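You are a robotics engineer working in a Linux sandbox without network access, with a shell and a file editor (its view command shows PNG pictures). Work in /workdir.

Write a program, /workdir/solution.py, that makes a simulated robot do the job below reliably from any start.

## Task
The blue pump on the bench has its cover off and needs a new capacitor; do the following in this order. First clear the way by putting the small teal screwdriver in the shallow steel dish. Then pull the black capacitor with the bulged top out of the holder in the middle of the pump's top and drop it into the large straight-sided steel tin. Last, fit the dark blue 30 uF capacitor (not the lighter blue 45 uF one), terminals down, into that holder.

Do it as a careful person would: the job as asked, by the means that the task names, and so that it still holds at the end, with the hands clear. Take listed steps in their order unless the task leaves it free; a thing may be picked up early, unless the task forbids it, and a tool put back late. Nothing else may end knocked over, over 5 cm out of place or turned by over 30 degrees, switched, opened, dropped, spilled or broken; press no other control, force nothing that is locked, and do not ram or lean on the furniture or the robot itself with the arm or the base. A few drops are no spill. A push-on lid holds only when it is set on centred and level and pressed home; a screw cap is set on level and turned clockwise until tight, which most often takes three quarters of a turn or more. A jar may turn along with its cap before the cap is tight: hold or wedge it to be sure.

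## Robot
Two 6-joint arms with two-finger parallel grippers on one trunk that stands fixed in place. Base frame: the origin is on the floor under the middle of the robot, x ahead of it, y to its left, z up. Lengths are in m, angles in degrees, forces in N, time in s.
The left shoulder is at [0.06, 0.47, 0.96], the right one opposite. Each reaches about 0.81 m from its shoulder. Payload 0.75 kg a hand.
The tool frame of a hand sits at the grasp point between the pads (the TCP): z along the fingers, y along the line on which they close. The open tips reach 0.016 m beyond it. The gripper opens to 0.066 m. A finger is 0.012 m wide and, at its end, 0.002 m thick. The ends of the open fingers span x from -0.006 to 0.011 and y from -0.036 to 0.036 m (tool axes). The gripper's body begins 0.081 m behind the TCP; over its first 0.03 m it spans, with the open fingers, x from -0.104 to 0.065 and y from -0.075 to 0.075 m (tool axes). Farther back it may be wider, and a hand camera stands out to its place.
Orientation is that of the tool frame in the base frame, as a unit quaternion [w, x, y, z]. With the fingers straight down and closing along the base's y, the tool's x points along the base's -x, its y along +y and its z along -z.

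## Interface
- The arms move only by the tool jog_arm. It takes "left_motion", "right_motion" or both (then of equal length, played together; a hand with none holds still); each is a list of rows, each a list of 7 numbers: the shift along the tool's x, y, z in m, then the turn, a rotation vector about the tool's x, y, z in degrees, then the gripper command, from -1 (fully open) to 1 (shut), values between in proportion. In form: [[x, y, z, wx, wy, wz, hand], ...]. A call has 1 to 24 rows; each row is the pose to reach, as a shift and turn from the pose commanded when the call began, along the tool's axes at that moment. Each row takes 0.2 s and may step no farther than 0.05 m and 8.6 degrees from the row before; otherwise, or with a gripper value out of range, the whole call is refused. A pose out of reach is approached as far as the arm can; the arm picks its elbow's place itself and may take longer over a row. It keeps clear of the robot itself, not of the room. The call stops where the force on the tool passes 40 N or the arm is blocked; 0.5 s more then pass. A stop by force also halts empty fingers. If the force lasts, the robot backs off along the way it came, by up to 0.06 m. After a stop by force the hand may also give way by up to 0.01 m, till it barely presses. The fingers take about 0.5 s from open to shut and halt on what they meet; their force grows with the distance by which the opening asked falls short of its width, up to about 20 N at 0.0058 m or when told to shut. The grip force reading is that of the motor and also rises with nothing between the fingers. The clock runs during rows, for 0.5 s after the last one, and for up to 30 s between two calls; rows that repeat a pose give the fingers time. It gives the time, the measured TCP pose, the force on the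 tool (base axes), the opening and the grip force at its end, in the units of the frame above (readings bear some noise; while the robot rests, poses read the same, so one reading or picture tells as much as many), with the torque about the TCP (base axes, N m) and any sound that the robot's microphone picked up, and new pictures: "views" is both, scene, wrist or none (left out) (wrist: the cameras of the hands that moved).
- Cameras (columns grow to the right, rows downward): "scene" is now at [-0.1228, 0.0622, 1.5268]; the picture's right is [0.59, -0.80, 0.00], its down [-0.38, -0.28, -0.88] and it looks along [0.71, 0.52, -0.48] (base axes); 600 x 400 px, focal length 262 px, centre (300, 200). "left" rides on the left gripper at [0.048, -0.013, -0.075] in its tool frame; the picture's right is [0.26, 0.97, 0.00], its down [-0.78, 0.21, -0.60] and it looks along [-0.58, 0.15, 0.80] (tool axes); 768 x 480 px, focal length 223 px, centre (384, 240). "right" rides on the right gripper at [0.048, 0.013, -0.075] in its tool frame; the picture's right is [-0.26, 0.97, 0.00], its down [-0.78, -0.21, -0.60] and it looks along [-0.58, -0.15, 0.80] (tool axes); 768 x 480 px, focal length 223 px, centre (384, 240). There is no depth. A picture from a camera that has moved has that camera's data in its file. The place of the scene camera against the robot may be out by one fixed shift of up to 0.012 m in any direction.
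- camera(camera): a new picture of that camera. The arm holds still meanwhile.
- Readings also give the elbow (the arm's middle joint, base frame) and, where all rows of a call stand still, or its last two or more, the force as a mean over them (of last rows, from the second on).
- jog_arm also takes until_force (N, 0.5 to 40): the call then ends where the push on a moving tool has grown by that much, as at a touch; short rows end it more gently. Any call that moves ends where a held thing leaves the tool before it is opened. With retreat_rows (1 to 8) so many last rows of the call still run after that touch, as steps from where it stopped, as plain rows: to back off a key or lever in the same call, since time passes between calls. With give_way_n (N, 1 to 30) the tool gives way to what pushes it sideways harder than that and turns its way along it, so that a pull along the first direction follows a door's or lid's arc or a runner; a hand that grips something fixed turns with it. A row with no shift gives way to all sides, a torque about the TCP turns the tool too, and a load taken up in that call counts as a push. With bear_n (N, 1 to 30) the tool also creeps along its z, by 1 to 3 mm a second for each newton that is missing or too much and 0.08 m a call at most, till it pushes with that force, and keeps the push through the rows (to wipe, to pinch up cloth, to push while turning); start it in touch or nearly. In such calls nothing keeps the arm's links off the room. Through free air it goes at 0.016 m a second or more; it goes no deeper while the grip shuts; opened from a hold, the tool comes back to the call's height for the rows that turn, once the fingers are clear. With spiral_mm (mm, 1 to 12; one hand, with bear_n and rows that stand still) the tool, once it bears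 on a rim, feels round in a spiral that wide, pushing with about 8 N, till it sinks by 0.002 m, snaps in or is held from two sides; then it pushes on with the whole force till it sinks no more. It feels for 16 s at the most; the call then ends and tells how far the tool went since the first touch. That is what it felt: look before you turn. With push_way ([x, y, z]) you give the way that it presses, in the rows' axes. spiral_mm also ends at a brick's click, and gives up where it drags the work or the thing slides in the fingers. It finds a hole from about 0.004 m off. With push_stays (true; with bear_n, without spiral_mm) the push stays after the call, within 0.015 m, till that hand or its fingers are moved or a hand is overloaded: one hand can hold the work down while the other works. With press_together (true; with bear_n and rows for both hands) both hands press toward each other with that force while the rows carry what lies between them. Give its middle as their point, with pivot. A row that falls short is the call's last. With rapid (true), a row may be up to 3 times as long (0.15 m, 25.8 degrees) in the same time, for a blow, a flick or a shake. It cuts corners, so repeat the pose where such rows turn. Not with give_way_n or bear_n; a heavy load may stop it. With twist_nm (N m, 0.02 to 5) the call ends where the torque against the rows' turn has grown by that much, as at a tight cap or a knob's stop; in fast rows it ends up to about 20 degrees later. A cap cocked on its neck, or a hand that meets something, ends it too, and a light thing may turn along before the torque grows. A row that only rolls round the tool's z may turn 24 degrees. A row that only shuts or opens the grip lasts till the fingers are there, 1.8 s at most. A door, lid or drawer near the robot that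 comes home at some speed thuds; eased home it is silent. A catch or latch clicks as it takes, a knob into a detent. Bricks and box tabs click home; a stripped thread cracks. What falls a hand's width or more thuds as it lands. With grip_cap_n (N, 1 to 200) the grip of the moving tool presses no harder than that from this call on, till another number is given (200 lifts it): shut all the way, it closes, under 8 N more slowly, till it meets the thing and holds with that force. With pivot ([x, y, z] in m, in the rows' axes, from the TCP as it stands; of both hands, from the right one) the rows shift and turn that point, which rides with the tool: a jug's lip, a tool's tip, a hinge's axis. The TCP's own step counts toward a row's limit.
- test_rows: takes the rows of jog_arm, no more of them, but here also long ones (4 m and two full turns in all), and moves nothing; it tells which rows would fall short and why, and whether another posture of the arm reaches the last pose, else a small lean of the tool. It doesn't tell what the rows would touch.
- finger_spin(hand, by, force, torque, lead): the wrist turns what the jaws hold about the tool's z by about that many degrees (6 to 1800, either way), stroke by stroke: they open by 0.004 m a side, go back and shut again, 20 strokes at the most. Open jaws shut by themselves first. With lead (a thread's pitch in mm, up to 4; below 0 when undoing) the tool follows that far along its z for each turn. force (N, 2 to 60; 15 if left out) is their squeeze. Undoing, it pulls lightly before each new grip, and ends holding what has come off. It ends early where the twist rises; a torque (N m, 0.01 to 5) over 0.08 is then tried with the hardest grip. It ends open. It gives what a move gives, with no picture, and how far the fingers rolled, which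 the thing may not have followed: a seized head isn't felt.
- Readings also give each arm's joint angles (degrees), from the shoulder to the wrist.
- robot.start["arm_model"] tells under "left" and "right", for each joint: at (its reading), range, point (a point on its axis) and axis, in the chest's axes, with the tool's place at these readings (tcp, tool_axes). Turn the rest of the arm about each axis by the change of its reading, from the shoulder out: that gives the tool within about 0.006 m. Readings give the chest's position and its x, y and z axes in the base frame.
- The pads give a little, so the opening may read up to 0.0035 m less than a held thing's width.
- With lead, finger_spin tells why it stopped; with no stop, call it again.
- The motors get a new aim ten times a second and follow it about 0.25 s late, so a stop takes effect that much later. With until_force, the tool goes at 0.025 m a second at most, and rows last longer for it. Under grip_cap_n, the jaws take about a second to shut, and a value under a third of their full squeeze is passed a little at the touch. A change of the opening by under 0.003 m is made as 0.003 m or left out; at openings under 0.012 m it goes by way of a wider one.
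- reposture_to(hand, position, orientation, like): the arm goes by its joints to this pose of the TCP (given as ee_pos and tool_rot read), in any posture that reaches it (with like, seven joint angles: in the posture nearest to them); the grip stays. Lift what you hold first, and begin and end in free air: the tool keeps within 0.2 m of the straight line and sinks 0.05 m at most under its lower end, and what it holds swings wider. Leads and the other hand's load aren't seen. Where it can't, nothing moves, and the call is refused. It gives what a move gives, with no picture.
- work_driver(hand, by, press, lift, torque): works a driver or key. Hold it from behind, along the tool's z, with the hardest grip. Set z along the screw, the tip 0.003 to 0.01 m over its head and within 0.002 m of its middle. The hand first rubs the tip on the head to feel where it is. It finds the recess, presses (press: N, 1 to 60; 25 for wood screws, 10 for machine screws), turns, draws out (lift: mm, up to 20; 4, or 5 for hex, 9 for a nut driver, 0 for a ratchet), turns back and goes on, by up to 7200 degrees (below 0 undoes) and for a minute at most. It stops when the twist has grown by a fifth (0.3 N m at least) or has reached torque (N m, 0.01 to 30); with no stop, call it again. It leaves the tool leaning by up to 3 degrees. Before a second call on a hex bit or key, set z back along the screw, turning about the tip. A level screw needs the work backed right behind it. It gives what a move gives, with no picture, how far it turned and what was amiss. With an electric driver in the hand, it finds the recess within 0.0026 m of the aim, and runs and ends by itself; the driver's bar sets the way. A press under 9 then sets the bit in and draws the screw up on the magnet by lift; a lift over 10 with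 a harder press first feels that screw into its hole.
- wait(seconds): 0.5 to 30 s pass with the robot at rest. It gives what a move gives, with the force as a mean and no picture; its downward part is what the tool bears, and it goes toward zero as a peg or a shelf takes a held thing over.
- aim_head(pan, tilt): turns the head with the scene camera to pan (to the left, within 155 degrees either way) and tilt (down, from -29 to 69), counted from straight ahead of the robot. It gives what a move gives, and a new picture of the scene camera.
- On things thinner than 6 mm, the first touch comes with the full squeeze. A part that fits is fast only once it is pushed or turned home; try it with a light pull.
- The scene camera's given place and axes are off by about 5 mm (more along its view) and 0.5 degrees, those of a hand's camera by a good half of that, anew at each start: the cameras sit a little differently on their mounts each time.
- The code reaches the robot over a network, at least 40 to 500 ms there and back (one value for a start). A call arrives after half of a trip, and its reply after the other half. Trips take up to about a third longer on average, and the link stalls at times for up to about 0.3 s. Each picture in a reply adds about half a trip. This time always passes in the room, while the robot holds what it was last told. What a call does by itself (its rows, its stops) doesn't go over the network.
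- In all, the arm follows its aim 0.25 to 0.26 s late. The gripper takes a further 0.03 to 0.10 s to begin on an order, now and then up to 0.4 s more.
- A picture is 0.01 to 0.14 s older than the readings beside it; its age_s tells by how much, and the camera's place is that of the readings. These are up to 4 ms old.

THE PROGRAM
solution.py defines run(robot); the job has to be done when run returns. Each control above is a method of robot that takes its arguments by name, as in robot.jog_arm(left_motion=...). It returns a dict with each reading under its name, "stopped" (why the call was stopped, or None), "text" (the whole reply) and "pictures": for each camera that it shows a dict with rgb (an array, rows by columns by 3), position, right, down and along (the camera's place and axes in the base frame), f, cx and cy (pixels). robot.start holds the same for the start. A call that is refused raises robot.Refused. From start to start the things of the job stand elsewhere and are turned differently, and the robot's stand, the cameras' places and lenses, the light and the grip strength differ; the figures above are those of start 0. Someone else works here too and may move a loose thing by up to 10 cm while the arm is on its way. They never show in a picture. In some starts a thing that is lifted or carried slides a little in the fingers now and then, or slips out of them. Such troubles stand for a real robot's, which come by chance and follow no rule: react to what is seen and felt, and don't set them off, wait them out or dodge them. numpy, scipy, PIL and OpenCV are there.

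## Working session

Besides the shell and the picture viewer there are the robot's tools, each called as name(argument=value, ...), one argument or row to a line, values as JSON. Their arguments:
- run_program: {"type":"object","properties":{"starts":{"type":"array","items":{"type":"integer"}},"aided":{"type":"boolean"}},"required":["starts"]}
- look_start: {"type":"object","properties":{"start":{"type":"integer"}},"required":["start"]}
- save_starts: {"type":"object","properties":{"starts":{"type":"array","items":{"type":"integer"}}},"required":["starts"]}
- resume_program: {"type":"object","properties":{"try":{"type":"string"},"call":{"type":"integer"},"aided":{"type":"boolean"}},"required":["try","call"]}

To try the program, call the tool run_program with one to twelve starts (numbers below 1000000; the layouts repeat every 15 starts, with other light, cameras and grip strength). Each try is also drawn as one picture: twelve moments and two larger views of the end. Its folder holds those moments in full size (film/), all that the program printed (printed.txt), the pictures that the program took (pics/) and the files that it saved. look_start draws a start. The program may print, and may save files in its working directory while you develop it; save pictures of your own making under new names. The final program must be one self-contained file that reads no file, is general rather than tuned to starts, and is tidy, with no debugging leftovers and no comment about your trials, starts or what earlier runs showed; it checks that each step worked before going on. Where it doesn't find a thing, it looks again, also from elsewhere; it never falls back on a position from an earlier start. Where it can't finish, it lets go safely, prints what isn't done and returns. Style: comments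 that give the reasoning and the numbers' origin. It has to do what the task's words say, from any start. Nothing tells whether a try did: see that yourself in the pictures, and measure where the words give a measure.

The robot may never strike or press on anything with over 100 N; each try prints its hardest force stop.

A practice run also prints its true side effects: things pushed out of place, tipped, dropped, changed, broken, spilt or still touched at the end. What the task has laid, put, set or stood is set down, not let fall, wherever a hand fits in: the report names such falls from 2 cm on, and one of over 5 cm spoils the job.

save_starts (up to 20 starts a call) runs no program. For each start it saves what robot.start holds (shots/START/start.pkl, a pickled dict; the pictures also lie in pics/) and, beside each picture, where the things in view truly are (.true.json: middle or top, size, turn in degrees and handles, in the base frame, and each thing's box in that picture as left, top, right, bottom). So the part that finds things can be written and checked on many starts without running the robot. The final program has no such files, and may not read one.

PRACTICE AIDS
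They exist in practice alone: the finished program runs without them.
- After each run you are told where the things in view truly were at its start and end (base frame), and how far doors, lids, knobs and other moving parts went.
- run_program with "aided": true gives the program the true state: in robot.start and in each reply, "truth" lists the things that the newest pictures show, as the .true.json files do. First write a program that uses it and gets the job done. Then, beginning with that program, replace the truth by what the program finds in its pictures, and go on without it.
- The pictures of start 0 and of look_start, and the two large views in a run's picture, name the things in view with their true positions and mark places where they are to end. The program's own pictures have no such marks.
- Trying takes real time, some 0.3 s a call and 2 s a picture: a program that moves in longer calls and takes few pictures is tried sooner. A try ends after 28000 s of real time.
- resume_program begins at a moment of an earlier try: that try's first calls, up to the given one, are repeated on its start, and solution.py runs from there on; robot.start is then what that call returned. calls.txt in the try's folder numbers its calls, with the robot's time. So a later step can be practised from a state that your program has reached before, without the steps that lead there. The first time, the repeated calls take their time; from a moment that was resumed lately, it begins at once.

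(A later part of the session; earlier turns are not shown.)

```bash
cd /workdir && cat parts/50_find.py parts/60_moves.py
```

```text
# ---------------------------------------------------------------- finding round things

@dataclass(frozen=True)
class Ring:
    """A circle on a thing, `rise` above its top face, and what marks it in a picture."""
    radius: float
    rise: float
    image: str
    contrast: float
    line: bool = False


# Contrasts are about half of what these edges show in a dim, hazy picture.
DECK_RINGS = (Ring(DECK_R, 0.0, "red", 0.04), Ring(FLANGE_R, 0.0, "blue", 0.04),
              Ring(RING_R, 0.001, "light", 0.2, line=True))
DISH_RINGS = (Ring(DISH_R - 0.002, 0.0, "light", 0.06, line=True), Ring(DISH_R - 0.0015, 0.0, "blue", 0.015),
              Ring(DISH_FLOOR_R, -0.036, "light", 0.1))
TIN_RINGS = (Ring(TIN_R - 0.001, 0.0, "light", 0.1, line=True),)
# From afar the tin's thin rim is faint, and the dark wall inside it has to help.
FAR_TIN_RINGS = (Ring(TIN_R - 0.001, 0.0, "light", 0.05, line=True), Ring(TIN_R - 0.005, 0.0, "dark", 0.2))


def level_grid(around, half, cell):
    t = np.arange(-half, half + cell / 2, cell)
    return around + np.stack([*np.meshgrid(t, t, indexing="ij"), np.zeros((len(t), len(t)))], -1)


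def ring_votes(view, ring, grid, cell, margin):
    """For each inner cell of a level grid: the share of the ring round it that is marked in
    the picture, and the share that is in sight."""
    flat = view.sample(getattr(view, ring.image), grid + ring.rise * UP) / ring.contrast
    seen = view.shows(grid + ring.rise * UP)
    count = len(grid) - 2 * margin
    votes, sight = np.zeros((2, count, count))

    def shifted(image, way, extra):
        i, j = np.rint(way[:2] * (ring.radius / cell + extra)).astype(int) + margin
        return image[i:i + count, j:j + count]

    ways = level(np.arange(48) * 2 * np.pi / 48)
    for way in ways:
        inner, on, outer = (shifted(flat, way, extra) for extra in (-2, 0, 2))
        signal = on - np.maximum(inner, outer) if ring.line else inner - outer
        votes += np.clip(signal, -0.5, 1) * shifted(seen, way, 0)
        sight += shifted(seen, way, 0)
    return votes / len(ways), sight / len(ways)


def find_rings(view, rings, around, half, lifts=(0.0,), allowed=None):
    """The best place for an upright round thing within `half` of `around`, at any of the given
    changes of height. Its fit is the vote, less for a thing that is partly hidden."""
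    cell = max(np.linalg.norm(around - view.eye) / view.f, 0.0015)
    margin = int(max(ring.radius for ring in rings) / cell) + 4
    grid = level_grid(around, half + margin * cell, cell)
    inner = grid[margin:-margin, margin:-margin]
    free = True if allowed is None else allowed(inner)
    best = Pose(around, UP, 0.0)
    for lift in lifts:
        votes, sight = np.mean([ring_votes(view, ring, grid + lift * UP, cell, margin) for ring in rings], 0)
        score = votes / np.sqrt(np.maximum(sight, 0.3)) * free
        peak = np.unravel_index(score.argmax(), score.shape)
        if score[peak] > best.fit:
            best = Pose(inner[peak] + lift * UP, UP, score[peak])
    return best


def snap_rings(view, rings, guesses, sway):
    """The best fit of a round thing from any of the guesses."""
    def edges(at, axis):
        return [Edge(*circle(at + ring.rise * axis, axis, ring.radius), at + ring.rise * axis,
                     getattr(view, ring.image), ring.contrast, ring.line) for ring in rings]
    return max((snap(view, pose, edges, (8, 6, 4, 3, 2), sway) for pose in guesses), key=lambda pose: pose.fit)


def find_pump(view, allowed):
    """The pump from afar: where a column of its size is steel blue, and the air round it is not."""
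    r, g, b = view.rgb.transpose(2, 0, 1)
    steel = (view.blue > np.median(view.blue) + 0.08) & (b - g < 0.62 * (b - r)) & (b - r < 0.55 * b)
    steel = cv2.blur(steel.astype(np.float32), (3, 3))
    grid = level_grid(np.zeros(3), 1.3, 0.01)
    side = unit(np.cross(grid - view.eye, UP))

    def share(offsets, heights):
        return np.mean([view.sample(steel, grid + x * side + z * UP) for x in offsets for z in heights], 0)

    body = np.linspace(BENCH, DECK - 0.05, 10)
    score = (share(np.linspace(-0.06, 0.06, 5), body) - 0.6 * share((-0.11, 0.11), body)
             - 0.4 * share((-0.04, 0, 0.04), (BENCH - 0.13, BENCH - 0.1, DECK, DECK + 0.03)))
    peak = np.unravel_index((score * allowed(grid)).argmax(), score.shape)
    return Pose(at_height(grid[peak], DECK), UP, score[peak])


def pump_yaw(view, deck):
    """The way that the pump is turned, by the red lead on its deck; None if that is hidden."""
    r, g, b = view.rgb.transpose(2, 0, 1)
    points = deck + 0.004 * UP + level(np.arange(360) * DEG) * np.linspace(0.031, 0.043, 5)[:, None, None]
    redness, seen = view.sample((r - g) / (r + g + b + 30), points), view.shows(points)
    if seen.mean() < 0.5:
        return None
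    lead = uniform_filter1d(((redness - np.median(redness[seen])) * seen).mean(0), 5, mode="wrap")
    return lead.argmax() * DEG - LEAD_AT if lead.max() > 0.035 else None


def bare(view, spot):
    """Whether the bench round a spot has the warm tone of the wood near by, as far as it shows."""
    points = level_grid(spot, 0.15, 0.005).reshape(-1, 3)
    points = points[view.shows(points)]
    tone = view.sample(view.red, points)
    odd = np.abs(tone - np.percentile(tone, 65))[apart(points, spot) < 0.045] > 0.06
    return odd.sum() <= 0.2 * len(odd)


# ---------------------------------------------------------------- finding the loose things

def navy(view):
    """(blue - green) / (blue - red) is 0.70 to 0.85 on the 30 uF sleeve and 0.5 to 0.65 on the 45 uF one."""
    r, g, b = view.rgb.transpose(2, 0, 1)
    return (b - g > 0.66 * (b - r)) & (b - g > 0.22 * b + 6)


def teal(view):
    """The same ratio is 0.2 to 0.35 on the screwdriver's handle, and 0.5 on the pump's paint."""
    r, g, b = view.rgb.transpose(2, 0, 1)
    return (b - g < 0.42 * (b - r)) & (view.teal > 0.055) & (b > 0.9 * g)


def black(view):
    return view.slate > 0.6


@dataclass(eq=False)
class Vessel:
    """`at` is the middle of its rim; `doubts` are places where a close look did not find it."""
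    name: str
    rings: tuple
    far_rings: tuple
    radius: float
    top: float
    floor: float
    at: np.ndarray = None
    doubts: list = field(default_factory=list)


@dataclass(eq=False)
class Thing:
    """A loose thing. Its body is a cylinder; its pose is that cylinder's middle, with the axis toward
    a capacitor's top or the screwdriver's blade. `profile` lists radii and heights of its coloured
    part. It is best gripped with the fingers dipping by `pitch`; `last` is where it left them."""
    name: str
    radius: float
    half: float
    profile: tuple
    colour: callable
    image: str
    contrast: float
    pitch: float
    vessel: Vessel = None
    blade: float = 0.0
    pose: Pose = None
    last: np.ndarray = None
    doubts: list = field(default_factory=list)

    def opening(self, tight=False):
        """Some 10 mm to spare on each side, or 4 mm where it is tight."""
        return 2 * self.radius + (0.008 if tight else 0.018 if self.blade else 0.021)

    def spheres(self, at, axis):
        end = (self.half - self.radius) * axis
        body = beads(at - end, at + end, self.radius, 5)
        if not self.blade:
            return body
        return np.vstack([body, beads(at + end, at + (self.half + self.blade) * axis, 0.0025, 8)[2:]])

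    def height(self, axis):
        """How far its middle is above its lowest point."""
        rise = axis[..., 2]
        return np.maximum(self.half * np.abs(rise) + self.radius * np.sqrt(np.maximum(1 - rise ** 2, 0)),
                          -(self.half + self.blade) * rise)

    def resting(self, spot, axis):
        """Its pose when it rests on the level of `spot`, with its middle right above that."""
        return Pose(spot + self.height(axis) * UP, axis)


def outline(view, thing, at, axis):
    """Points and tangents, evenly spread on the silhouette of a thing's coloured part."""
    points = np.vstack([circle(at + height * axis, axis, radius, 60)[0] for radius, height in thing.profile])
    pixels = np.clip(view.project(points), -2000, 2000).astype(np.float32)
    corners = cv2.convexHull(pixels, returnPoints=False).ravel()
    after = np.roll(corners, -1)
    lengths = np.linalg.norm(pixels[after] - pixels[corners], axis=1) + 1e-3
    index, share = np.divmod(np.interp(np.arange(0.5, 90) / 90 * lengths.sum(), np.r_[0, lengths.cumsum()],
                                       np.arange(len(corners) + 1)), 1)
    start, end = points[corners[index.astype(int)]], points[after[index.astype(int)]]
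    return start + share[:, None] * (end - start), end - start


def hull_of(thing, pose, floor, spare=0.001):
    """Points that enclose a thing down to `floor`."""
    profile = [*thing.profile, (0.002, thing.half + thing.blade)]
    points = np.vstack([circle(pose.at + height * pose.axis, pose.axis, radius + spare)[0] for radius, height in profile])
    return np.maximum(points, [-np.inf, -np.inf, floor])


def overlap(view, thing, pose, mask):
    """Intersection over union of a mask and a thing's silhouette, where they are in sight."""
    shape = view.mask(view.project(outline(view, thing, pose.at, pose.axis)[0]))
    return (shape & mask & view.clear).sum() / max(((shape | mask) & view.clear).sum(), 0.6 * shape.sum(), 1)


def patches(view, thing, around):
    """Masks of the patches of a thing's colour that are large enough to be it, with print and
    glare filled in. As a patch may run into a fainter neighbour, its stronger part is offered too."""
    scale = view.f / np.linalg.norm(around - view.eye)
    gap, least = int(0.12 * thing.radius * scale) * 2 + 1, max(0.2 * (thing.radius * scale) ** 2 * np.pi, 5)

    def parts(mask):
        mask = cv2.morphologyEx(mask & view.clear, cv2.MORPH_CLOSE, np.ones((gap, gap), np.uint8))
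        count, labels, stats, _ = cv2.connectedComponentsWithStats(mask)
        return [labels == k for k in range(1, count) if stats[k, 4] >= least]

    strength, whole = getattr(view, thing.image), parts(thing.colour(view))
    cores = [core for part in whole for core in parts(part & (strength > np.percentile(strength[part], (10, 90)).mean()))]
    return [view.mask(view.pixels[part]) for part in whole + cores]


def find_thing(view, thing, around, half):
    """Poses, best first, in which the thing would look like a patch within `half` of `around`
    if it stood or lay on that level. Which end of a lying thing is which is left open."""
    def match(mask, middle, axis):
        height = around[2] + thing.height(axis)
        # The near end looms larger, so the silhouette's middle is not the thing's.
        shape = cv2.moments(view.project(outline(view, thing, view.on_level(middle, height), axis)[0]).astype(np.float32))
        at = view.on_level(2 * middle - np.array([shape["m10"], shape["m01"]]) / (shape["m00"] + 1e-9), height)
        return Pose(at, axis, overlap(view, thing, Pose(at, axis), mask))

    found = []
    for mask in patches(view, thing, around):
        middle = view.pixels[mask > 0].mean(0)
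        if apart(view.on_level(middle, around[2] + thing.radius), around) < half:
            heading = max(np.arange(6) * 30 * DEG, key=lambda heading: match(mask, middle, level(heading)).fit)
            found.append(max((match(mask, middle, axis) for axis in level(heading + np.arange(-16, 17, 4) * DEG)),
                             key=lambda pose: pose.fit))
            found += [] if thing.blade else [match(mask, middle, UP)]
    return sorted(found, key=lambda pose: -pose.fit)


def stands_out(view, thing, at, axis):
    """How much more of the black capacitor's tone there is just inside its outline than just outside."""
    def mean(offsets, least):
        points = at + np.array(offsets)
        seen = view.shows(points)
        return (view.sample(view.slate, points) * seen).sum(0) / np.maximum(seen.sum(0), least * len(offsets))

    sight = unit(at - view.eye)
    side = unit(np.cross(axis, sight))
    fore, side = np.cross(sight, side), thing.radius * side
    end = thing.half * axis + thing.radius * np.abs(sight @ axis)[..., None] * fore
    along = np.linspace(-0.85, 0.85, 5) * thing.half
    inside = [t * axis + s * side for t in along for s in (-0.8, 0, 0.8)] + [way * (end - 0.006 * fore) for way in (1, -1)]
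    outside = [t * axis + s * side for t in along for s in (-1.25, 1.25)]
    outside += [way * (end + 0.007 * fore) + s * side for way in (1, -1) for s in (-0.5, 0.5)]
    return mean(inside, 0.75) - mean(outside, 0.1)


def find_black(view, thing, around, half):
    """As find_thing, for the black capacitor. Print and gloss break its patch up, and steel runs
    into it, so every place and heading is tried."""
    grid = level_grid(around, half, 0.004).reshape(-1, 3)
    grid = grid[(view.sample(view.slate * view.clear, grid + 0.03 * UP) > 0.5) & (apart(grid, view.eye) < 0.35)]
    found = []
    for axes in (UP[None], level(np.arange(18) * 10 * DEG)):
        scores = np.array([stands_out(view, thing, grid + thing.height(axis) * UP, axis) for axis in axes])
        while scores.max(initial=0) > 0.3:
            k, cell = np.unravel_index(scores.argmax(), scores.shape)
            found.append(Pose(grid[cell] + thing.height(axes[k]) * UP, axes[k], scores[k, cell]))
            scores[:, apart(grid, grid[cell]) < 0.04] = 0
    return found


def snap_thing(view, thing, guesses, sway, floor=0.0):
    """The best fit of a capacitor's outline from any of the guesses. Below `floor` it is hidden."""
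    def edges(at, axis):
        points, tangents = outline(view, thing, at, axis)
        shown = points[:, 2] > floor
        return [Edge(points[shown], tangents[shown], at, getattr(view, thing.image), thing.contrast)]
    return max((snap(view, pose, edges, (10, 6, 3, 2), sway) for pose in guesses), key=lambda pose: pose.fit)


def fit_capacitor(view, thing, guesses):
    """Good fits near the guesses; as a neighbour may have spoilt those, each is also tried 1 cm
    to all sides. The 45 uF one has much the same outline and is navy in its shade, but a quarter
    or more of it is a greener blue that the 30 uF one never shows."""
    poses = [snap_thing(view, thing, [Pose(guess.at + shift, guess.axis)], 2 * DEG)
             for guess in guesses for shift in level_grid(np.zeros(3), 0.01, 0.01).reshape(-1, 3)]
    r, g, b = view.rgb.transpose(2, 0, 1)
    colour, azure = thing.colour(view), g - r > 0.29 * b

    def sound(pose):
        points = outline(view, thing, pose.at, pose.axis)[0]
        shape = view.mask(view.project(points)) & view.clear > 0
        return view.shows(points).mean() > 0.6 and azure[shape].mean() < 0.12 < colour[shape].mean()
    return [pose for pose in poses if pose.fit > 0.6 and sound(pose)]


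def fit_held(view, thing, guesses, floor):
    """The 30 uF capacitor in the hand. Its print and its bevel can catch the outline, which then
    leaves blue outside. So the free end is also tried swung by 8 degrees to all sides, and each
    hundredth more of blue inside counts like six hundredths more of the edges met."""
    def inside(pose):
        return view.behind(hull_of(thing, pose, floor, 0.0)) & view.clear

    blue = cv2.morphologyEx(np.clip(view.navy / 0.03 - 2, -1, 1), cv2.MORPH_CLOSE, np.ones((7, 7)))
    worth, poses = 6 * blue / max(inside(guesses[0]).sum(), 1), []
    for _ in range(3):
        poses += [snap_thing(view, thing, [guess], 2 * DEG, floor) for guess in guesses]
        best = max(poses, key=lambda pose: pose.fit + (worth * inside(pose)).sum())
        held, poses = (view.arm.p - best.at) @ best.axis, [best]
        guesses = [Pose(best.at - held * way, unit(best.axis + way)) for way in circle(0, best.axis, 0.14, 6)[0]]
    return top_way(view, best, best.axis)


def fit_black(view, thing, guesses):
    """Fits near the guesses, with either end as the top; edges and tone count alike. Where it
    rests, its shadow is as dark as itself, so the edges are taken from both as well."""
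    sooty = replace(thing, image="soot", contrast=0.3)
    poses = [snap_thing(view, sooty, [Pose(guess.at, way * guess.axis)], 2 * DEG)
             for guess in guesses for way in (1, -1)[:1 + guess.lies]]
    return [Pose(pose.at, pose.axis, (pose.fit + stands_out(view, thing, pose.at, pose.axis)) / 2) for pose in poses]


def top_way(view, pose, likely):
    """The 30 uF capacitor's pose with the axis turned to its top. That face is blue, with a tone of
    0.24 or more; the one with the terminals is dark brass, with -0.07 or less. Where neither shows
    plainly, from the side or for glare, the axis takes the `likely` way."""
    (_, low), _, (_, high) = SLEEVE
    middle = pose.at + (low + high) / 2 * pose.axis
    near = pose.axis * np.sign((view.eye - middle) @ pose.axis)
    face = circle(middle + (high - low + 0.009) / 2 * near, near, 0.007)[0]
    tone, blue = (np.median(view.sample(image, face)) for image in (view.blue, view.rgb[..., 2]))
    if view.shows(face).all() and unit(view.eye - face[0]) @ near > 0.35:
        likely = near if tone > 0.2 else -near if tone < -0.05 and blue < 128 else likely
    axis = near if near @ likely > 0 else -near
    return Pose(middle - (low + high) / 2 * axis, axis, pose.fit)


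def blade_way(view, pose):
    """The axis of a lying screwdriver, turned to the blade: on that side the handle has its waist,
    and so about 40 % less of its colour."""
    along, beside = np.linspace(0.008, 0.02, 9)[:, None, None], np.linspace(-0.008, 0.008, 17)[:, None]

    def colour(way):
        return np.maximum(view.sample(view.teal, pose.at + along * way + beside * np.cross(UP, way)), 0).sum()
    return min(pose.axis, -pose.axis, key=colour)


# ---------------------------------------------------------------- choosing how to hold

YAWS = np.arange(-180, 180, 6) * DEG
TILTS = (-20, -10, 0, 10, 20)
# An empty hand stops to look at these distances from where it is going. A load would hide that
# place from there, so a full hand first looks from a little ABOVE where it is to sink.
FAR, NEAR, ABOVE = 0.10, 0.045, 0.025


@dataclass(eq=False)
class Grip:
    """How a thing sits in a hand: its middle and its axis in tool axes. For a `tight` grip the
    fingers come in with only 4 mm to spare on each side. `width` is what they read once shut on it."""
    arm: Arm
    at: np.ndarray
    axis: np.ndarray
    tight: bool = False
    cost: float = 0.0
    width: float = 0.0

    def __post_init__(self):
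        # The hand's pitch, and the small roll, at which the thing is upright.
        self.pitch = np.arctan2(-self.axis[2], self.axis[0])
        self.roll = tilt_to(unit(self.axis * [1, 0, 1]), self.axis)

    def tcp(self, pose, R):
        """Where a hand with the axes R takes a thing. If it is askew, the pads are still centred on it."""
        return pose.at - R @ self.at - (self.at @ self.axis) * (pose.axis - R @ self.axis)


def grips_for(thing, arm):
    """The ways to take a thing. A capacitor is held 71 mm from its foot, which keeps the fingers
    over the pump's studs, and far enough out for the camera to see that foot; one that has fallen
    over may be held at its other end too. The thin handle is held by the very tips, as they meet
    what it lies on; where its middle is hemmed in, its ends or the shaft will do."""
    grips = []
    for pitch, tight in product(np.arange(-180, 180, 4) * DEG, (False, True)):
        axis = np.array([np.cos(pitch), 0, -np.sin(pitch)])
        if thing.blade:
            holds = [(0.0, 0, 0.0127), (0.017, 1, 0.012), (-0.014, 1.2, 0.012)]
            # Wide fingers could take in a stud along with the shaft. Those that lean over the
            # handle have to take the shaft farther out.
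            holds += [(0.034 + 0.018 * max(axis[2], 0), 2, 0.005)] * bool(tight and axis[2] < 0.7)
        else:
            top = 0.02 if thing.vessel and thing.pose.lies else 0.071 - thing.half
            holds = [(top, 0, 0.0385)] + [(-0.02, 0, 0.0385)] * thing.pose.fallen
        pads = [0.002, 0, 0.012 if thing.blade else 0.009 if tight else 0.003]
        grips += [Grip(arm, pads - hold * axis, axis, tight, cost + 1.2 * tight, width) for hold, cost, width in holds]
    return grips


@dataclass(eq=False)
class Site:
    """A place where a thing is taken or put. Each row of `ways` is a yaw of the hand, a lean of
    the thing from upright, a bank of the hand to its side, a height to let go from and a cost;
    `lift` is how far the thing has to rise straight up to come free. Beyond the `steepest` pitch
    the camera would not see the work. The goal of a step is `final`, and takes the screwdriver
    by its whole length. `found` is the pose of a thing that is to be taken. If that would roll
    aside, the fingers may wedge in by as much as it will `give`."""
    spot: np.ndarray
    ways: np.ndarray
    lift: float = 0.03
    steepest: float = 122 * DEG
    final: bool = False
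    found: Pose = None
    give: float = 0.0

    def tcp(self, thing, grip, R):
        if self.found:
            return grip.tcp(self.found, R)
        axis = R @ grip.axis
        at = self.spot + thing.height(axis)[..., None] * UP
        return at - R @ grip.at - self.final * thing.blade / 2 * axis * [1, 1, 0]


def upright(leans=(0,), drops=(0.0,)):
    return np.array([(yaw, lean * DEG, 0, drop, abs(np.sin(lean * DEG)) + 20 * drop)
                     for yaw in YAWS for lean in leans for drop in drops])


def lying(headings, twists=(0,), tilts=(0,), banks=(0,), ease=30):
    """The fingers may close `twists` off square and `banks` off level, and the thing be `tilts` off
    level. A twist of `ease` costs 1."""
    return np.array([(heading + (twist + 90 - 90 * way) * DEG, (90 * way + tilt) * DEG, bank * DEG, 0,
                      (twist / ease) ** 2 + (tilt / 20) ** 2 + (bank / 30) ** 2)
                     for heading in headings for way in (1, -1) for twist in twists for tilt in tilts for bank in banks])


def stand_off(R, distance):
    """From a hand's goal to where it waits: back along the fingers, and somewhat higher."""
    return distance * (0.35 * UP - R[..., 2])


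class Move:
    """The cheapest way for a hand with a grip to be at a site: far from the joints' limits, at a
    good pitch, and if `near` is given, close to that posture. The hand does not lean far beyond
    the site, where the bench is not known to be free. Testing for room takes long, so `cost` is
    only a lower bound until `fit` has been called."""

    def __init__(self, thing, grip, site, near=None):
        arm = grip.arm
        self.grip, self.site, self.cost, self.R, self.drop = grip, site, np.inf, None, 0.0
        yaw, lean = site.ways.T[:2]
        pitch = (grip.pitch + lean) % (2 * np.pi)
        fingers = level(yaw) * np.cos(pitch)[:, None]
        beyond = np.maximum(-fingers @ level(bearing(site.spot - arm.shoulder)), 0)
        possible = (pitch > 14 * DEG) & (pitch < site.steepest) & (beyond < 0.55)
        possible &= apart(site.spot - arm.wrist * fingers, arm.shoulder) < 0.64
        if not possible.any():
            return
        (yaw, _, bank, drop, cost), pitch = site.ways[possible].T, pitch[possible]
        R = about_z(yaw) @ about(bank, 1, 2) @ aim(0.0, pitch) @ grip.roll
        p = site.tcp(thing, grip, R)
        low, high = p + drop[:, None] * UP, p + site.lift * UP
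        q = arm.postures(np.array([low, high, low + stand_off(R, NEAR), high + ABOVE * UP, low + stand_off(R, FAR)]), R)
        cost = cost + 6 * beyond[possible] + np.minimum(3 * (pitch - thing.pitch) ** 2, 1.2) + grip.cost / 2
        cost += arm.strain(q).max(0) + 0.1 * q[0, :, 3] ** 2
        if site.found and not thing.blade:
            # Fingertips that bear on the bench would not shut well.
            tips = list(product((-0.006, 0.011), np.array([-0.5, 0.5]) * (thing.opening(grip.tight) + 0.006), [0.016]))
            cost += (np.maximum(site.spot[2] + 0.003 - p[:, 2] - (R[:, 2] @ np.transpose(tips)).min(1), 0) / 0.004) ** 2
        if near is not None:
            cost += 0.4 * np.linalg.norm((q[0] - near) * SWEEP, axis=1)
        cost[~(np.abs(q - q[0]).max((0, 2)) < 80 * DEG)] = np.inf
        self.cost = cost.min()
        self.options = [(cost[k], q[:, k], R[k], drop[k]) for k in np.argsort(cost)[:60] if np.isfinite(cost[k])]

    def fit(self, room, shape):
        """Add the cost of coming close to anything. The hand is known best near its tips, where it
        is measured against the work. They may touch what the thing rests on, so they count as 1 cm higher."""
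        def clearances(q):
            body = arm.body(q, shape)
            body[:, :len(shape), 2] += 0.01 * (shape[:, 2] > 0)
            return room.clearances(body)

        if np.isinf(self.cost) or self.R is not None:
            return
        arm, self.cost = self.grip.arm, np.inf
        wanted = np.r_[np.minimum(0.012 + 0.2 * np.linalg.norm(shape[:, :3], axis=1), 0.04), np.full(8, 0.04)]
        wanted = wanted + np.array([[0, 0, 0.005, 0.01, 0.01]]).T
        least = 0.002 - self.site.give * np.r_[shape[:, 2] > -0.03, np.zeros(8)]
        lowest = clearances(np.array([option[1][0] for option in self.options]))
        for (cost, q, R, drop), free in zip(self.options, (lowest > least).all(1)):
            if cost < self.cost and free:
                gaps = clearances(q)
                cost += 3 * np.maximum(1 - gaps / wanted, 0).max() ** 2
                if (gaps > least).all() and cost < self.cost:
                    self.cost, self.R, self.drop = cost, R, drop
```

```bash
cd /workdir && sed -n 1,350p parts/70_job.py
```

```text
# ---------------------------------------------------------------- knowing what is where

# To a hand that is 6 degrees off, things may seem this much too high or too low.
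LIFTS = np.arange(-0.03, 0.031, 0.0075).reshape(3, 3)


class Scene:
    """All that is known of the bench, and how pictures keep it up to date. What has no known
    place, or has lost it, is None."""

    def __init__(self, robot):
        self.robot = robot
        self.arms = [Arm(robot, "left"), Arm(robot, "right")]
        self.dish = Vessel("dish", DISH_RINGS, DISH_RINGS, DISH_R, DISH_TOP, DISH_FLOOR)
        self.tin = Vessel("tin", TIN_RINGS, FAR_TIN_RINGS, TIN_R, TIN_TOP, TIN_FLOOR)
        self.driver = Thing("screwdriver", 0.0068, 0.0245, HANDLE, teal, "teal", 0.06, 55 * DEG, self.dish, blade=0.040)
        self.old = Thing("bulged capacitor", 0.020, 0.0405, BULGED, black, "dark", 0.2, 35 * DEG, self.tin)
        self.new = Thing("30 uF capacitor", 0.020, 0.0412, SLEEVE, navy, "navy", 0.08, 26 * DEG)
        self.vessels, self.things = (self.dish, self.tin), (self.driver, self.old, self.new)
        self.deck = self.yaw = None
        self.held = self.grip = None

    def note(self, *a):
        pass

    def room(self, without=None):
        """The bench is taken to be free for 0.27 m beside the pump and the vessels, and for
        0.07 m behind the job's things."""
        posts = pump_posts(self.deck, self.yaw or 0.0) + [post(arm.shoulder, 0.08, 1.0) for arm in self.arms]
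        back, side = level(self.yaw or 0.0), level((self.yaw or 0.0) + np.pi / 2)
        large, front = [self.deck], self.deck @ back - 0.17
        for vessel in self.vessels:
            if vessel.at is not None:
                posts += [post(vessel.at, vessel.radius, vessel.top, hollow=True),
                          post(vessel.at, vessel.radius, vessel.floor - 0.004)]
                large.append(vessel.at)
                front = min(front, vessel.at @ back - vessel.radius)
        for thing in self.things:
            if thing.pose and thing not in (self.held, without):
                posts += [post(s, s[3], s[2] + s[3] + 0.009 * (thing is self.old) * thing.pose.axis[2])
                          for s in thing.spheres(thing.pose.at, thing.pose.axis)]
        small = [thing.pose.at for thing in self.things if thing.pose]
        return Room(np.array(posts), back, side, min(large @ side) - 0.27, max(large @ side) + 0.27,
                    front, max((large + small + [self.deck + 0.05 * back]) @ back) + 0.07)

    def shape(self, arm):
        if self.held and self.grip.arm is arm:
            return np.vstack([arm.hand(arm.width), self.held.spheres(self.grip.at, self.grip.axis)])
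        return arm.hand(max(arm.width, arm.opening))

    def vessel_under(self, at):
        return next((v for v in self.vessels if v.at is not None and apart(at, v.at) < v.radius - 0.01), None)

    def level_under(self, at):
        vessel = self.vessel_under(at)
        return vessel.floor if vessel else DECK if apart(at, self.deck) < FLANGE_R + 0.015 else BENCH

    def on_pump(self, thing):
        return thing is not self.held and thing.pose is not None and thing.pose.at[2] > PIPE_TOP

    def in_holder(self, thing):
        return self.on_pump(thing) and thing.pose.axis[2] > 0.9 and apart(thing.pose.at, self.deck) < 0.008

    def is_home(self, thing):
        if thing.vessel:
            return self.vessel_under(thing.pose.at) is thing.vessel
        return self.in_holder(thing) and thing.pose.at[2] - thing.half < DECK - HOLDER_DEPTH + 0.005

    def reachable(self, at):
        return (np.minimum(*(apart(at, arm.shoulder) for arm in self.arms)) < 0.82) & (at[..., 0] > 0) & ~over_table(at)

    def plausible(self, item, at):
        """A place is ruled out once two close looks have found nothing there."""
        return self.reachable(at) & (sum(apart(at, doubt) < 0.05 for doubt in item.doubts) < 2)

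    # -- pictures

    def head_view(self, pan, tilt):
        reply = self.robot.aim_head(pan=float(np.clip(pan / DEG, -150, 150)), tilt=float(min(tilt / DEG, 68)))
        blockers = []
        for arm in self.arms:
            elbow = arm.frames(arm.q)[0]
            blockers += [arm.body(arm.q, self.shape(arm)) + [0, 0, 0, 0.014], beads(arm.shoulder, elbow, 0.045, 8),
                         beads(elbow, elbow, 0.08, 1),
                         beads(arm.shoulder, arm.shoulder - 0.1 * UP, 0.1, 2)]
        return View(reply["pictures"]["scene"], np.vstack(blockers))

    def hand_view(self, arm):
        """A picture of a hand's camera. A load is measured in it, and then left out of it."""
        view = View(self.robot.camera(camera=arm.side)["pictures"][arm.side], arm.blockers(), arm)
        if self.held and self.grip.arm is arm:
            self.see_load(view)
        return view

    def learn(self, view, pose, height, noise):
        """A thing at a known height tells how the hand is off. Returns its place as seen with
        that correction."""
        arm, pixel = view.arm, view.project(pose.at)
        arm.calibrate((pose.at - arm.p) @ arm.R, pose.axis @ arm.R, height, noise)
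        view.ride(arm.p, arm.R)
        return view.on_level(pixel, height)

    def load(self):
        arm = self.grip.arm
        return Pose(arm.p + arm.R @ self.grip.at, arm.R @ self.grip.axis)

    def see_load(self, view):
        """A capacitor may have slid down or swung in the fingers; it stays nearly square to them."""
        thing, arm, pose = self.held, view.arm, self.load()
        if arm.shut:
            raise Trouble(f"the {thing.name} has slipped out")
        floor = DECK if apart(pose.at, self.deck) < 0.01 else 0
        if not thing.blade:
            square = arm.R @ unit(self.grip.axis * [1, 0, 1])
            guesses = [Pose(pose.at - slide * UP, square) for slide in (0, 0.012, 0.025)]
            seen = (fit_held(view, thing, [pose, *guesses], floor) if thing is self.new
                    else snap_thing(view, thing, guesses, 2 * DEG, floor))
            self.note("load", seen.fit, (seen.at - arm.p) @ arm.R, seen.axis @ arm.R)
            if seen.fit > 0.45:
                pose, self.grip = seen, Grip(arm, (seen.at - arm.p) @ arm.R, seen.axis @ arm.R)
        view.cover(hull_of(thing, pose, floor))

    def see_deck(self, view):
        """Where a load hides the far half of the rings, their tilt is better known than seen."""
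        sway, tilt_noise = (0.5 * DEG, 3 * DEG) if self.held and self.held.radius > 0.01 else (2 * DEG, 0.5 * DEG)
        for half in (0.03, 0.13):
            guesses = [find_rings(view, DECK_RINGS, self.deck, half, lifts) for lifts in LIFTS]
            deck, clear = snap_rings(view, DECK_RINGS, [Pose(self.deck, UP), *guesses], sway), view.clear
            for thing in filter(self.on_pump, self.things):
                view.cover(hull_of(thing, thing.pose, DECK) + deck.at - self.deck)
            deck, view.clear = snap_rings(view, DECK_RINGS, [deck], sway), clear
            self.note("deck", deck.fit, deck.at, deck.axis, view.arm.offsets / DEG)
            if deck.fit > 0.55:
                break
        else:
            raise Trouble("the pump's top is not seen")
        shift = self.learn(view, deck, DECK, (0.002, 0.0002, tilt_noise)) - self.deck
        for thing in filter(self.on_pump, self.things):
            thing.pose = Pose(thing.pose.at + shift, thing.pose.axis)
        self.deck = self.deck + shift

    def vote_vessel(self, view, vessel, rings, around, half, lifts):
        others = [v.at for v in self.vessels if v is not vessel and v.at is not None] + [self.deck]
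        return find_rings(view, rings, at_height(around, vessel.top), half, lifts,
                          lambda at: self.plausible(vessel, at) & np.all([apart(at, o) > 0.11 for o in others], 0))

    def spot_vessel(self, view, vessel):
        """It is first sought where it was, as the fingers may half hide it. It may have been
        moved by 0.1 m. True fits meet 0.6 or more of the rings, false ones under 0.3."""
        for half in (0.04, 0.13):
            rough = self.vote_vessel(view, vessel, vessel.rings, vessel.at, half, LIFTS.ravel()[1:-1])
            fine = snap_rings(view, vessel.rings, [Pose(vessel.at, UP), rough], 1 * DEG)
            self.note(vessel.name, rough.fit, fine.fit, fine.at)
            if fine.fit > 0.5:
                vessel.at = self.learn(view, fine, vessel.top, (9, 0.004, 4 * DEG))
                return True
        return False

    def see_vessel(self, view, vessel):
        if not self.spot_vessel(view, vessel):
            vessel.doubts.append(vessel.at)
            vessel.at = None
            raise Trouble(f"the {vessel.name} is not where it was")

    def spot_in_holder(self, view, thing):
        guesses = [thing.resting(self.deck - depth * UP, UP) for depth in (HOLDER_DEPTH, 0.025, 0.005)]
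        pose = snap_thing(view, thing, guesses, 2 * DEG, DECK + 0.003)
        self.note("holder", thing.name, pose.fit, pose.at - self.deck, pose.axis)
        depth = DECK + thing.half - pose.at[2]
        if pose.fit > 0.45 and apart(pose.at, self.deck) < 0.012 and 0 < depth < HOLDER_DEPTH + 0.008:
            return Pose(self.deck + (thing.half - min(depth, HOLDER_DEPTH)) * UP, UP)
        return None

    def spot_in_vessel(self, view, thing):
        """There it may lean any way and be half hidden, so it is only asked that a seventh of its
        side's worth of its colour shows in the vessel's mouth, seen from 35 degrees above or more."""
        vessel = thing.vessel
        if (vessel.at is None or not 0.7 * apart(view.eye, vessel.at) < view.eye[2] - vessel.top < 0.25
                or view.shows(circle(vessel.at, UP, vessel.radius)[0]).mean() < 0.4 or not self.spot_vessel(view, vessel)):
            return None
        floor = at_height(vessel.at, vessel.floor)
        mouth = view.mask(view.project(circle(vessel.at, UP, vessel.radius - 0.008)[0]))
        side = 4 * thing.radius * thing.half * (view.f / np.linalg.norm(floor + thing.radius * UP - view.eye)) ** 2
        share = (thing.colour(view) & mouth & view.clear).sum() / side
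        self.note("in vessel", thing.name, share)
        return thing.resting(floor, level(self.yaw) if thing.blade else UP) if share > 1 / 7 else None

    def spot_resting(self, view, thing, around, half, levels):
        """The best pose of a thing that stands or lies near `around` on one of the levels."""
        def likely(pose):
            # The grey one among the spares, which stand 0.18 m farther back than the pump, passes for black.
            spare = thing is self.old and (pose.at - self.deck) @ room.back > 0.14
            resting = abs(pose.at[2] - thing.height(pose.axis) - self.level_under(pose.at)) < 0.03
            return resting and not spare and self.plausible(thing, pose.at) and (not view.arm or room.on_bench(pose.at))

        room = self.room()
        find, fit = (find_black, fit_black) if thing is self.old else (find_thing, fit_capacitor)
        poses = [pose for z in levels for pose in find(view, thing, at_height(around, z), half)
                 if self.level_under(pose.at) == z and likely(pose)]
        poses = sorted(poses, key=lambda pose: 0.4 * apart(pose.at, around) - pose.fit)[:4]
        self.note(thing.name, poses)
        if not view.arm:
            # From as far as the head, standing and lying look alike.
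            return next((pose for pose in poses if not pose.lies and pose.fit > 0.4), None)
        if not thing.blade:
            poses = list(filter(likely, fit(view, thing, poses + [thing.pose] * bool(thing.pose))))
        pose = max(poses, key=lambda pose: pose.fit, default=None)
        self.note(thing.name, len(poses), pose)
        # The black one mirrors what is round it, and so stands out less, least of all from steel.
        if pose is None or pose.fit < (0.6 if thing is not self.old else 0.42 if self.vessel_under(pose.at) else 0.55):
            return None
        if thing.blade:
            return Pose(pose.at, blade_way(view, pose))
        before = thing.pose.axis + 0.5 * UP if thing.pose else UP
        if thing is self.new:
            pose = top_way(view, pose, before)
        elif pose.lies and pose.axis @ before < 0:
            # It does not matter which end of the old one is which, as long as that stays the same.
            pose.axis = -pose.axis
        axis = unit(pose.axis * ([1, 1, 0] if pose.lies else UP))
        # A first sighting is not sure enough to correct the hand by.
        noise = (9, 0.002, 9 if pose.fallen else 1.5 * DEG) if thing.pose and pose.fit > 0.7 else (9, 9, 9)
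        return Pose(self.learn(view, pose, self.level_under(pose.at) + thing.height(axis), noise), axis)

    def spot(self, view, thing, around, half, with_pump):
        """Where a hand's picture shows a thing; None if it does not."""
        if with_pump:
            top = copy(view)
            if thing is self.old:
                # The flange is as black as it is.
                flange = [circle(self.deck - depth * UP, UP, FLANGE_R + 0.003)[0] for depth in (0, 0.012)]
                top.cover(np.vstack(flange), circle(self.deck, UP, DECK_R - 0.002)[0])
            pose = (not thing.blade and self.spot_in_holder(view, thing)) or self.spot_resting(top, thing, around, half, [DECK])
            if pose:
                return pose
        view = copy(view)
        for *at, radius, top, foot, _ in pump_posts(self.deck, self.yaw or 0.0):
            view.cover(np.vstack([circle(at_height(at, z), UP, radius + 0.003)[0] for z in (max(foot, BENCH + 0.08), top)]))
        return (thing.vessel and self.spot_in_vessel(view, thing)
                or self.spot_resting(view, thing, around, half, [DISH_FLOOR, TIN_FLOOR, BENCH]))

    def see_thing(self, arm, thing, half):
        """A close look at a thing, and at what it is on or in."""
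        view, with_pump, vessel = self.hand_view(arm), self.on_pump(thing), self.vessel_under(thing.pose.at)
        if with_pump:
            self.see_deck(view)
        elif vessel:
            self.see_vessel(view, vessel)
        pose = self.spot(view, thing, thing.pose.at, half, with_pump)
        if pose is None:
            self.doubt(thing)
            raise Trouble(f"the {thing.name} is not where it was")
        thing.pose = pose

    def doubt(self, thing):
        thing.doubts.append(thing.pose.at)
        thing.pose = None


# ---------------------------------------------------------------- the job

# Putting a thing down to take it anew costs as much as two joints at their limits.
RELAY = 2.5


class Job(Scene):
    def __init__(self, robot):
        super().__init__(robot)
        self.taken = []
        # After each trouble the choice among good ways gets more varied, so as not to repeat it.
        self.variety, self.random = 0.0, np.random.default_rng(0)

    # -- getting about

    def travel(self, arm, p, R):
        q = arm.solve(p, R)
        if q is None:
            raise Trouble("a pose is out of reach")
        for other in self.arms:
            if other is not arm:
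                self.park(other)
        self.go(arm, q)

    def go(self, arm, goal):
        """The arm halts at each corner of its way, or it would cut them."""
        self.arm = arm
        for q in route(arm, goal, self.room(), self.shape(arm), self.held and self.grip.arm is arm):
            arm.follow([q])

    def park(self, arm):
        if not arm.at_rest():
            self.go(arm, arm.rest())

    # -- searching

    def look_at(self, target, distance, turn_by):
        """The picture of the nearer hand, or of the one with a load, as it points at a place from
        at least that far. The place then shows above the fingers. The hand is turned aside, as
        straight ahead its roll would be at its stop. Nothing if no posture is free."""
        arm = self.grip.arm if self.held else min(self.arms, key=lambda arm: apart(arm.shoulder, target))
        arm.opening, room = 0.0 if self.held else FULL_OPENING, self.room()
        for far, pitch, way in product(distance + np.arange(0, 0.25, 0.06), np.r_[46:15:-4, 50:91:5] * DEG, (1, -1)):
            R = aim(bearing(target - arm.shoulder) + way * turn_by, pitch)
            p = target - far * R[:, 2] + 0.08 * UP
            q = arm.solve(p, R)
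            if (q is not None and arm.strain(q) < 0.6 and (not self.held or p @ room.back > room.front + 0.03)
                    and room.clearances(arm.body(q, self.shape(arm))).min() > 0.04):
                self.travel(arm, p, R)
                yield self.hand_view(arm)
                return

    def lookouts(self):
        """Pictures of the bench. What has slipped is first sought where that happened. Then come
        the head's picture, those from over the pump, and those of each stretch of the bench,
        from high up and from close by."""
        lost = [thing.last for thing in self.things if thing.pose is None and thing.last is not None]
        for at in lost:
            yield from self.look_at(at_height(at, self.level_under(at)), 0.15, 0.4)
        for arm in self.arms * (not self.held):
            self.park(arm)
        way = self.deck - 0.25 * UP - self.robot.start["pictures"]["scene"]["position"]
        yield self.head_view(bearing(way), np.arctan2(-way[2], np.hypot(*way[:2])))
        for turn_by in (0.25, -0.25, 0.6):
            yield from self.look_at(self.deck, 0.1, turn_by)
        if self.yaw is None:
            return
        room = self.room()
        stretches = [at_height(along * room.side + (self.deck @ room.back - 0.05) * room.back, BENCH)
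                     for along in np.linspace(room.right + 0.12, room.left - 0.12, 5)]
        stretches.sort(key=lambda at: apart(at, [*lost, self.deck][0]))
        for (distance, turn_by), target in product(((0.15, 0.4), (0.3, -0.4)), stretches):
            yield from self.look_at(target, distance, turn_by)

    def seek_pump(self):
        """From afar, with the head turned this way and that until it shows well. An arm may hide
        it; they start above all things, and the way to their rest only leads higher."""
        for arm in self.arms:
            if not arm.at_rest():
                arm.follow([arm.rest()])
        found = []
        for pan in (self.robot.start["head pan, tilt"][0], 0, 50, -50, 100, -100):
            found.append(find_pump(self.head_view(pan * DEG, 35 * DEG), self.reachable))
            self.note("pump", found[-1])
            if found[-1].fit > 0.55:
                break
        self.deck = max(found, key=lambda pose: pose.fit).at
        self.old.pose, self.old.last = self.old.resting(self.deck - HOLDER_DEPTH * UP, UP), self.deck
```

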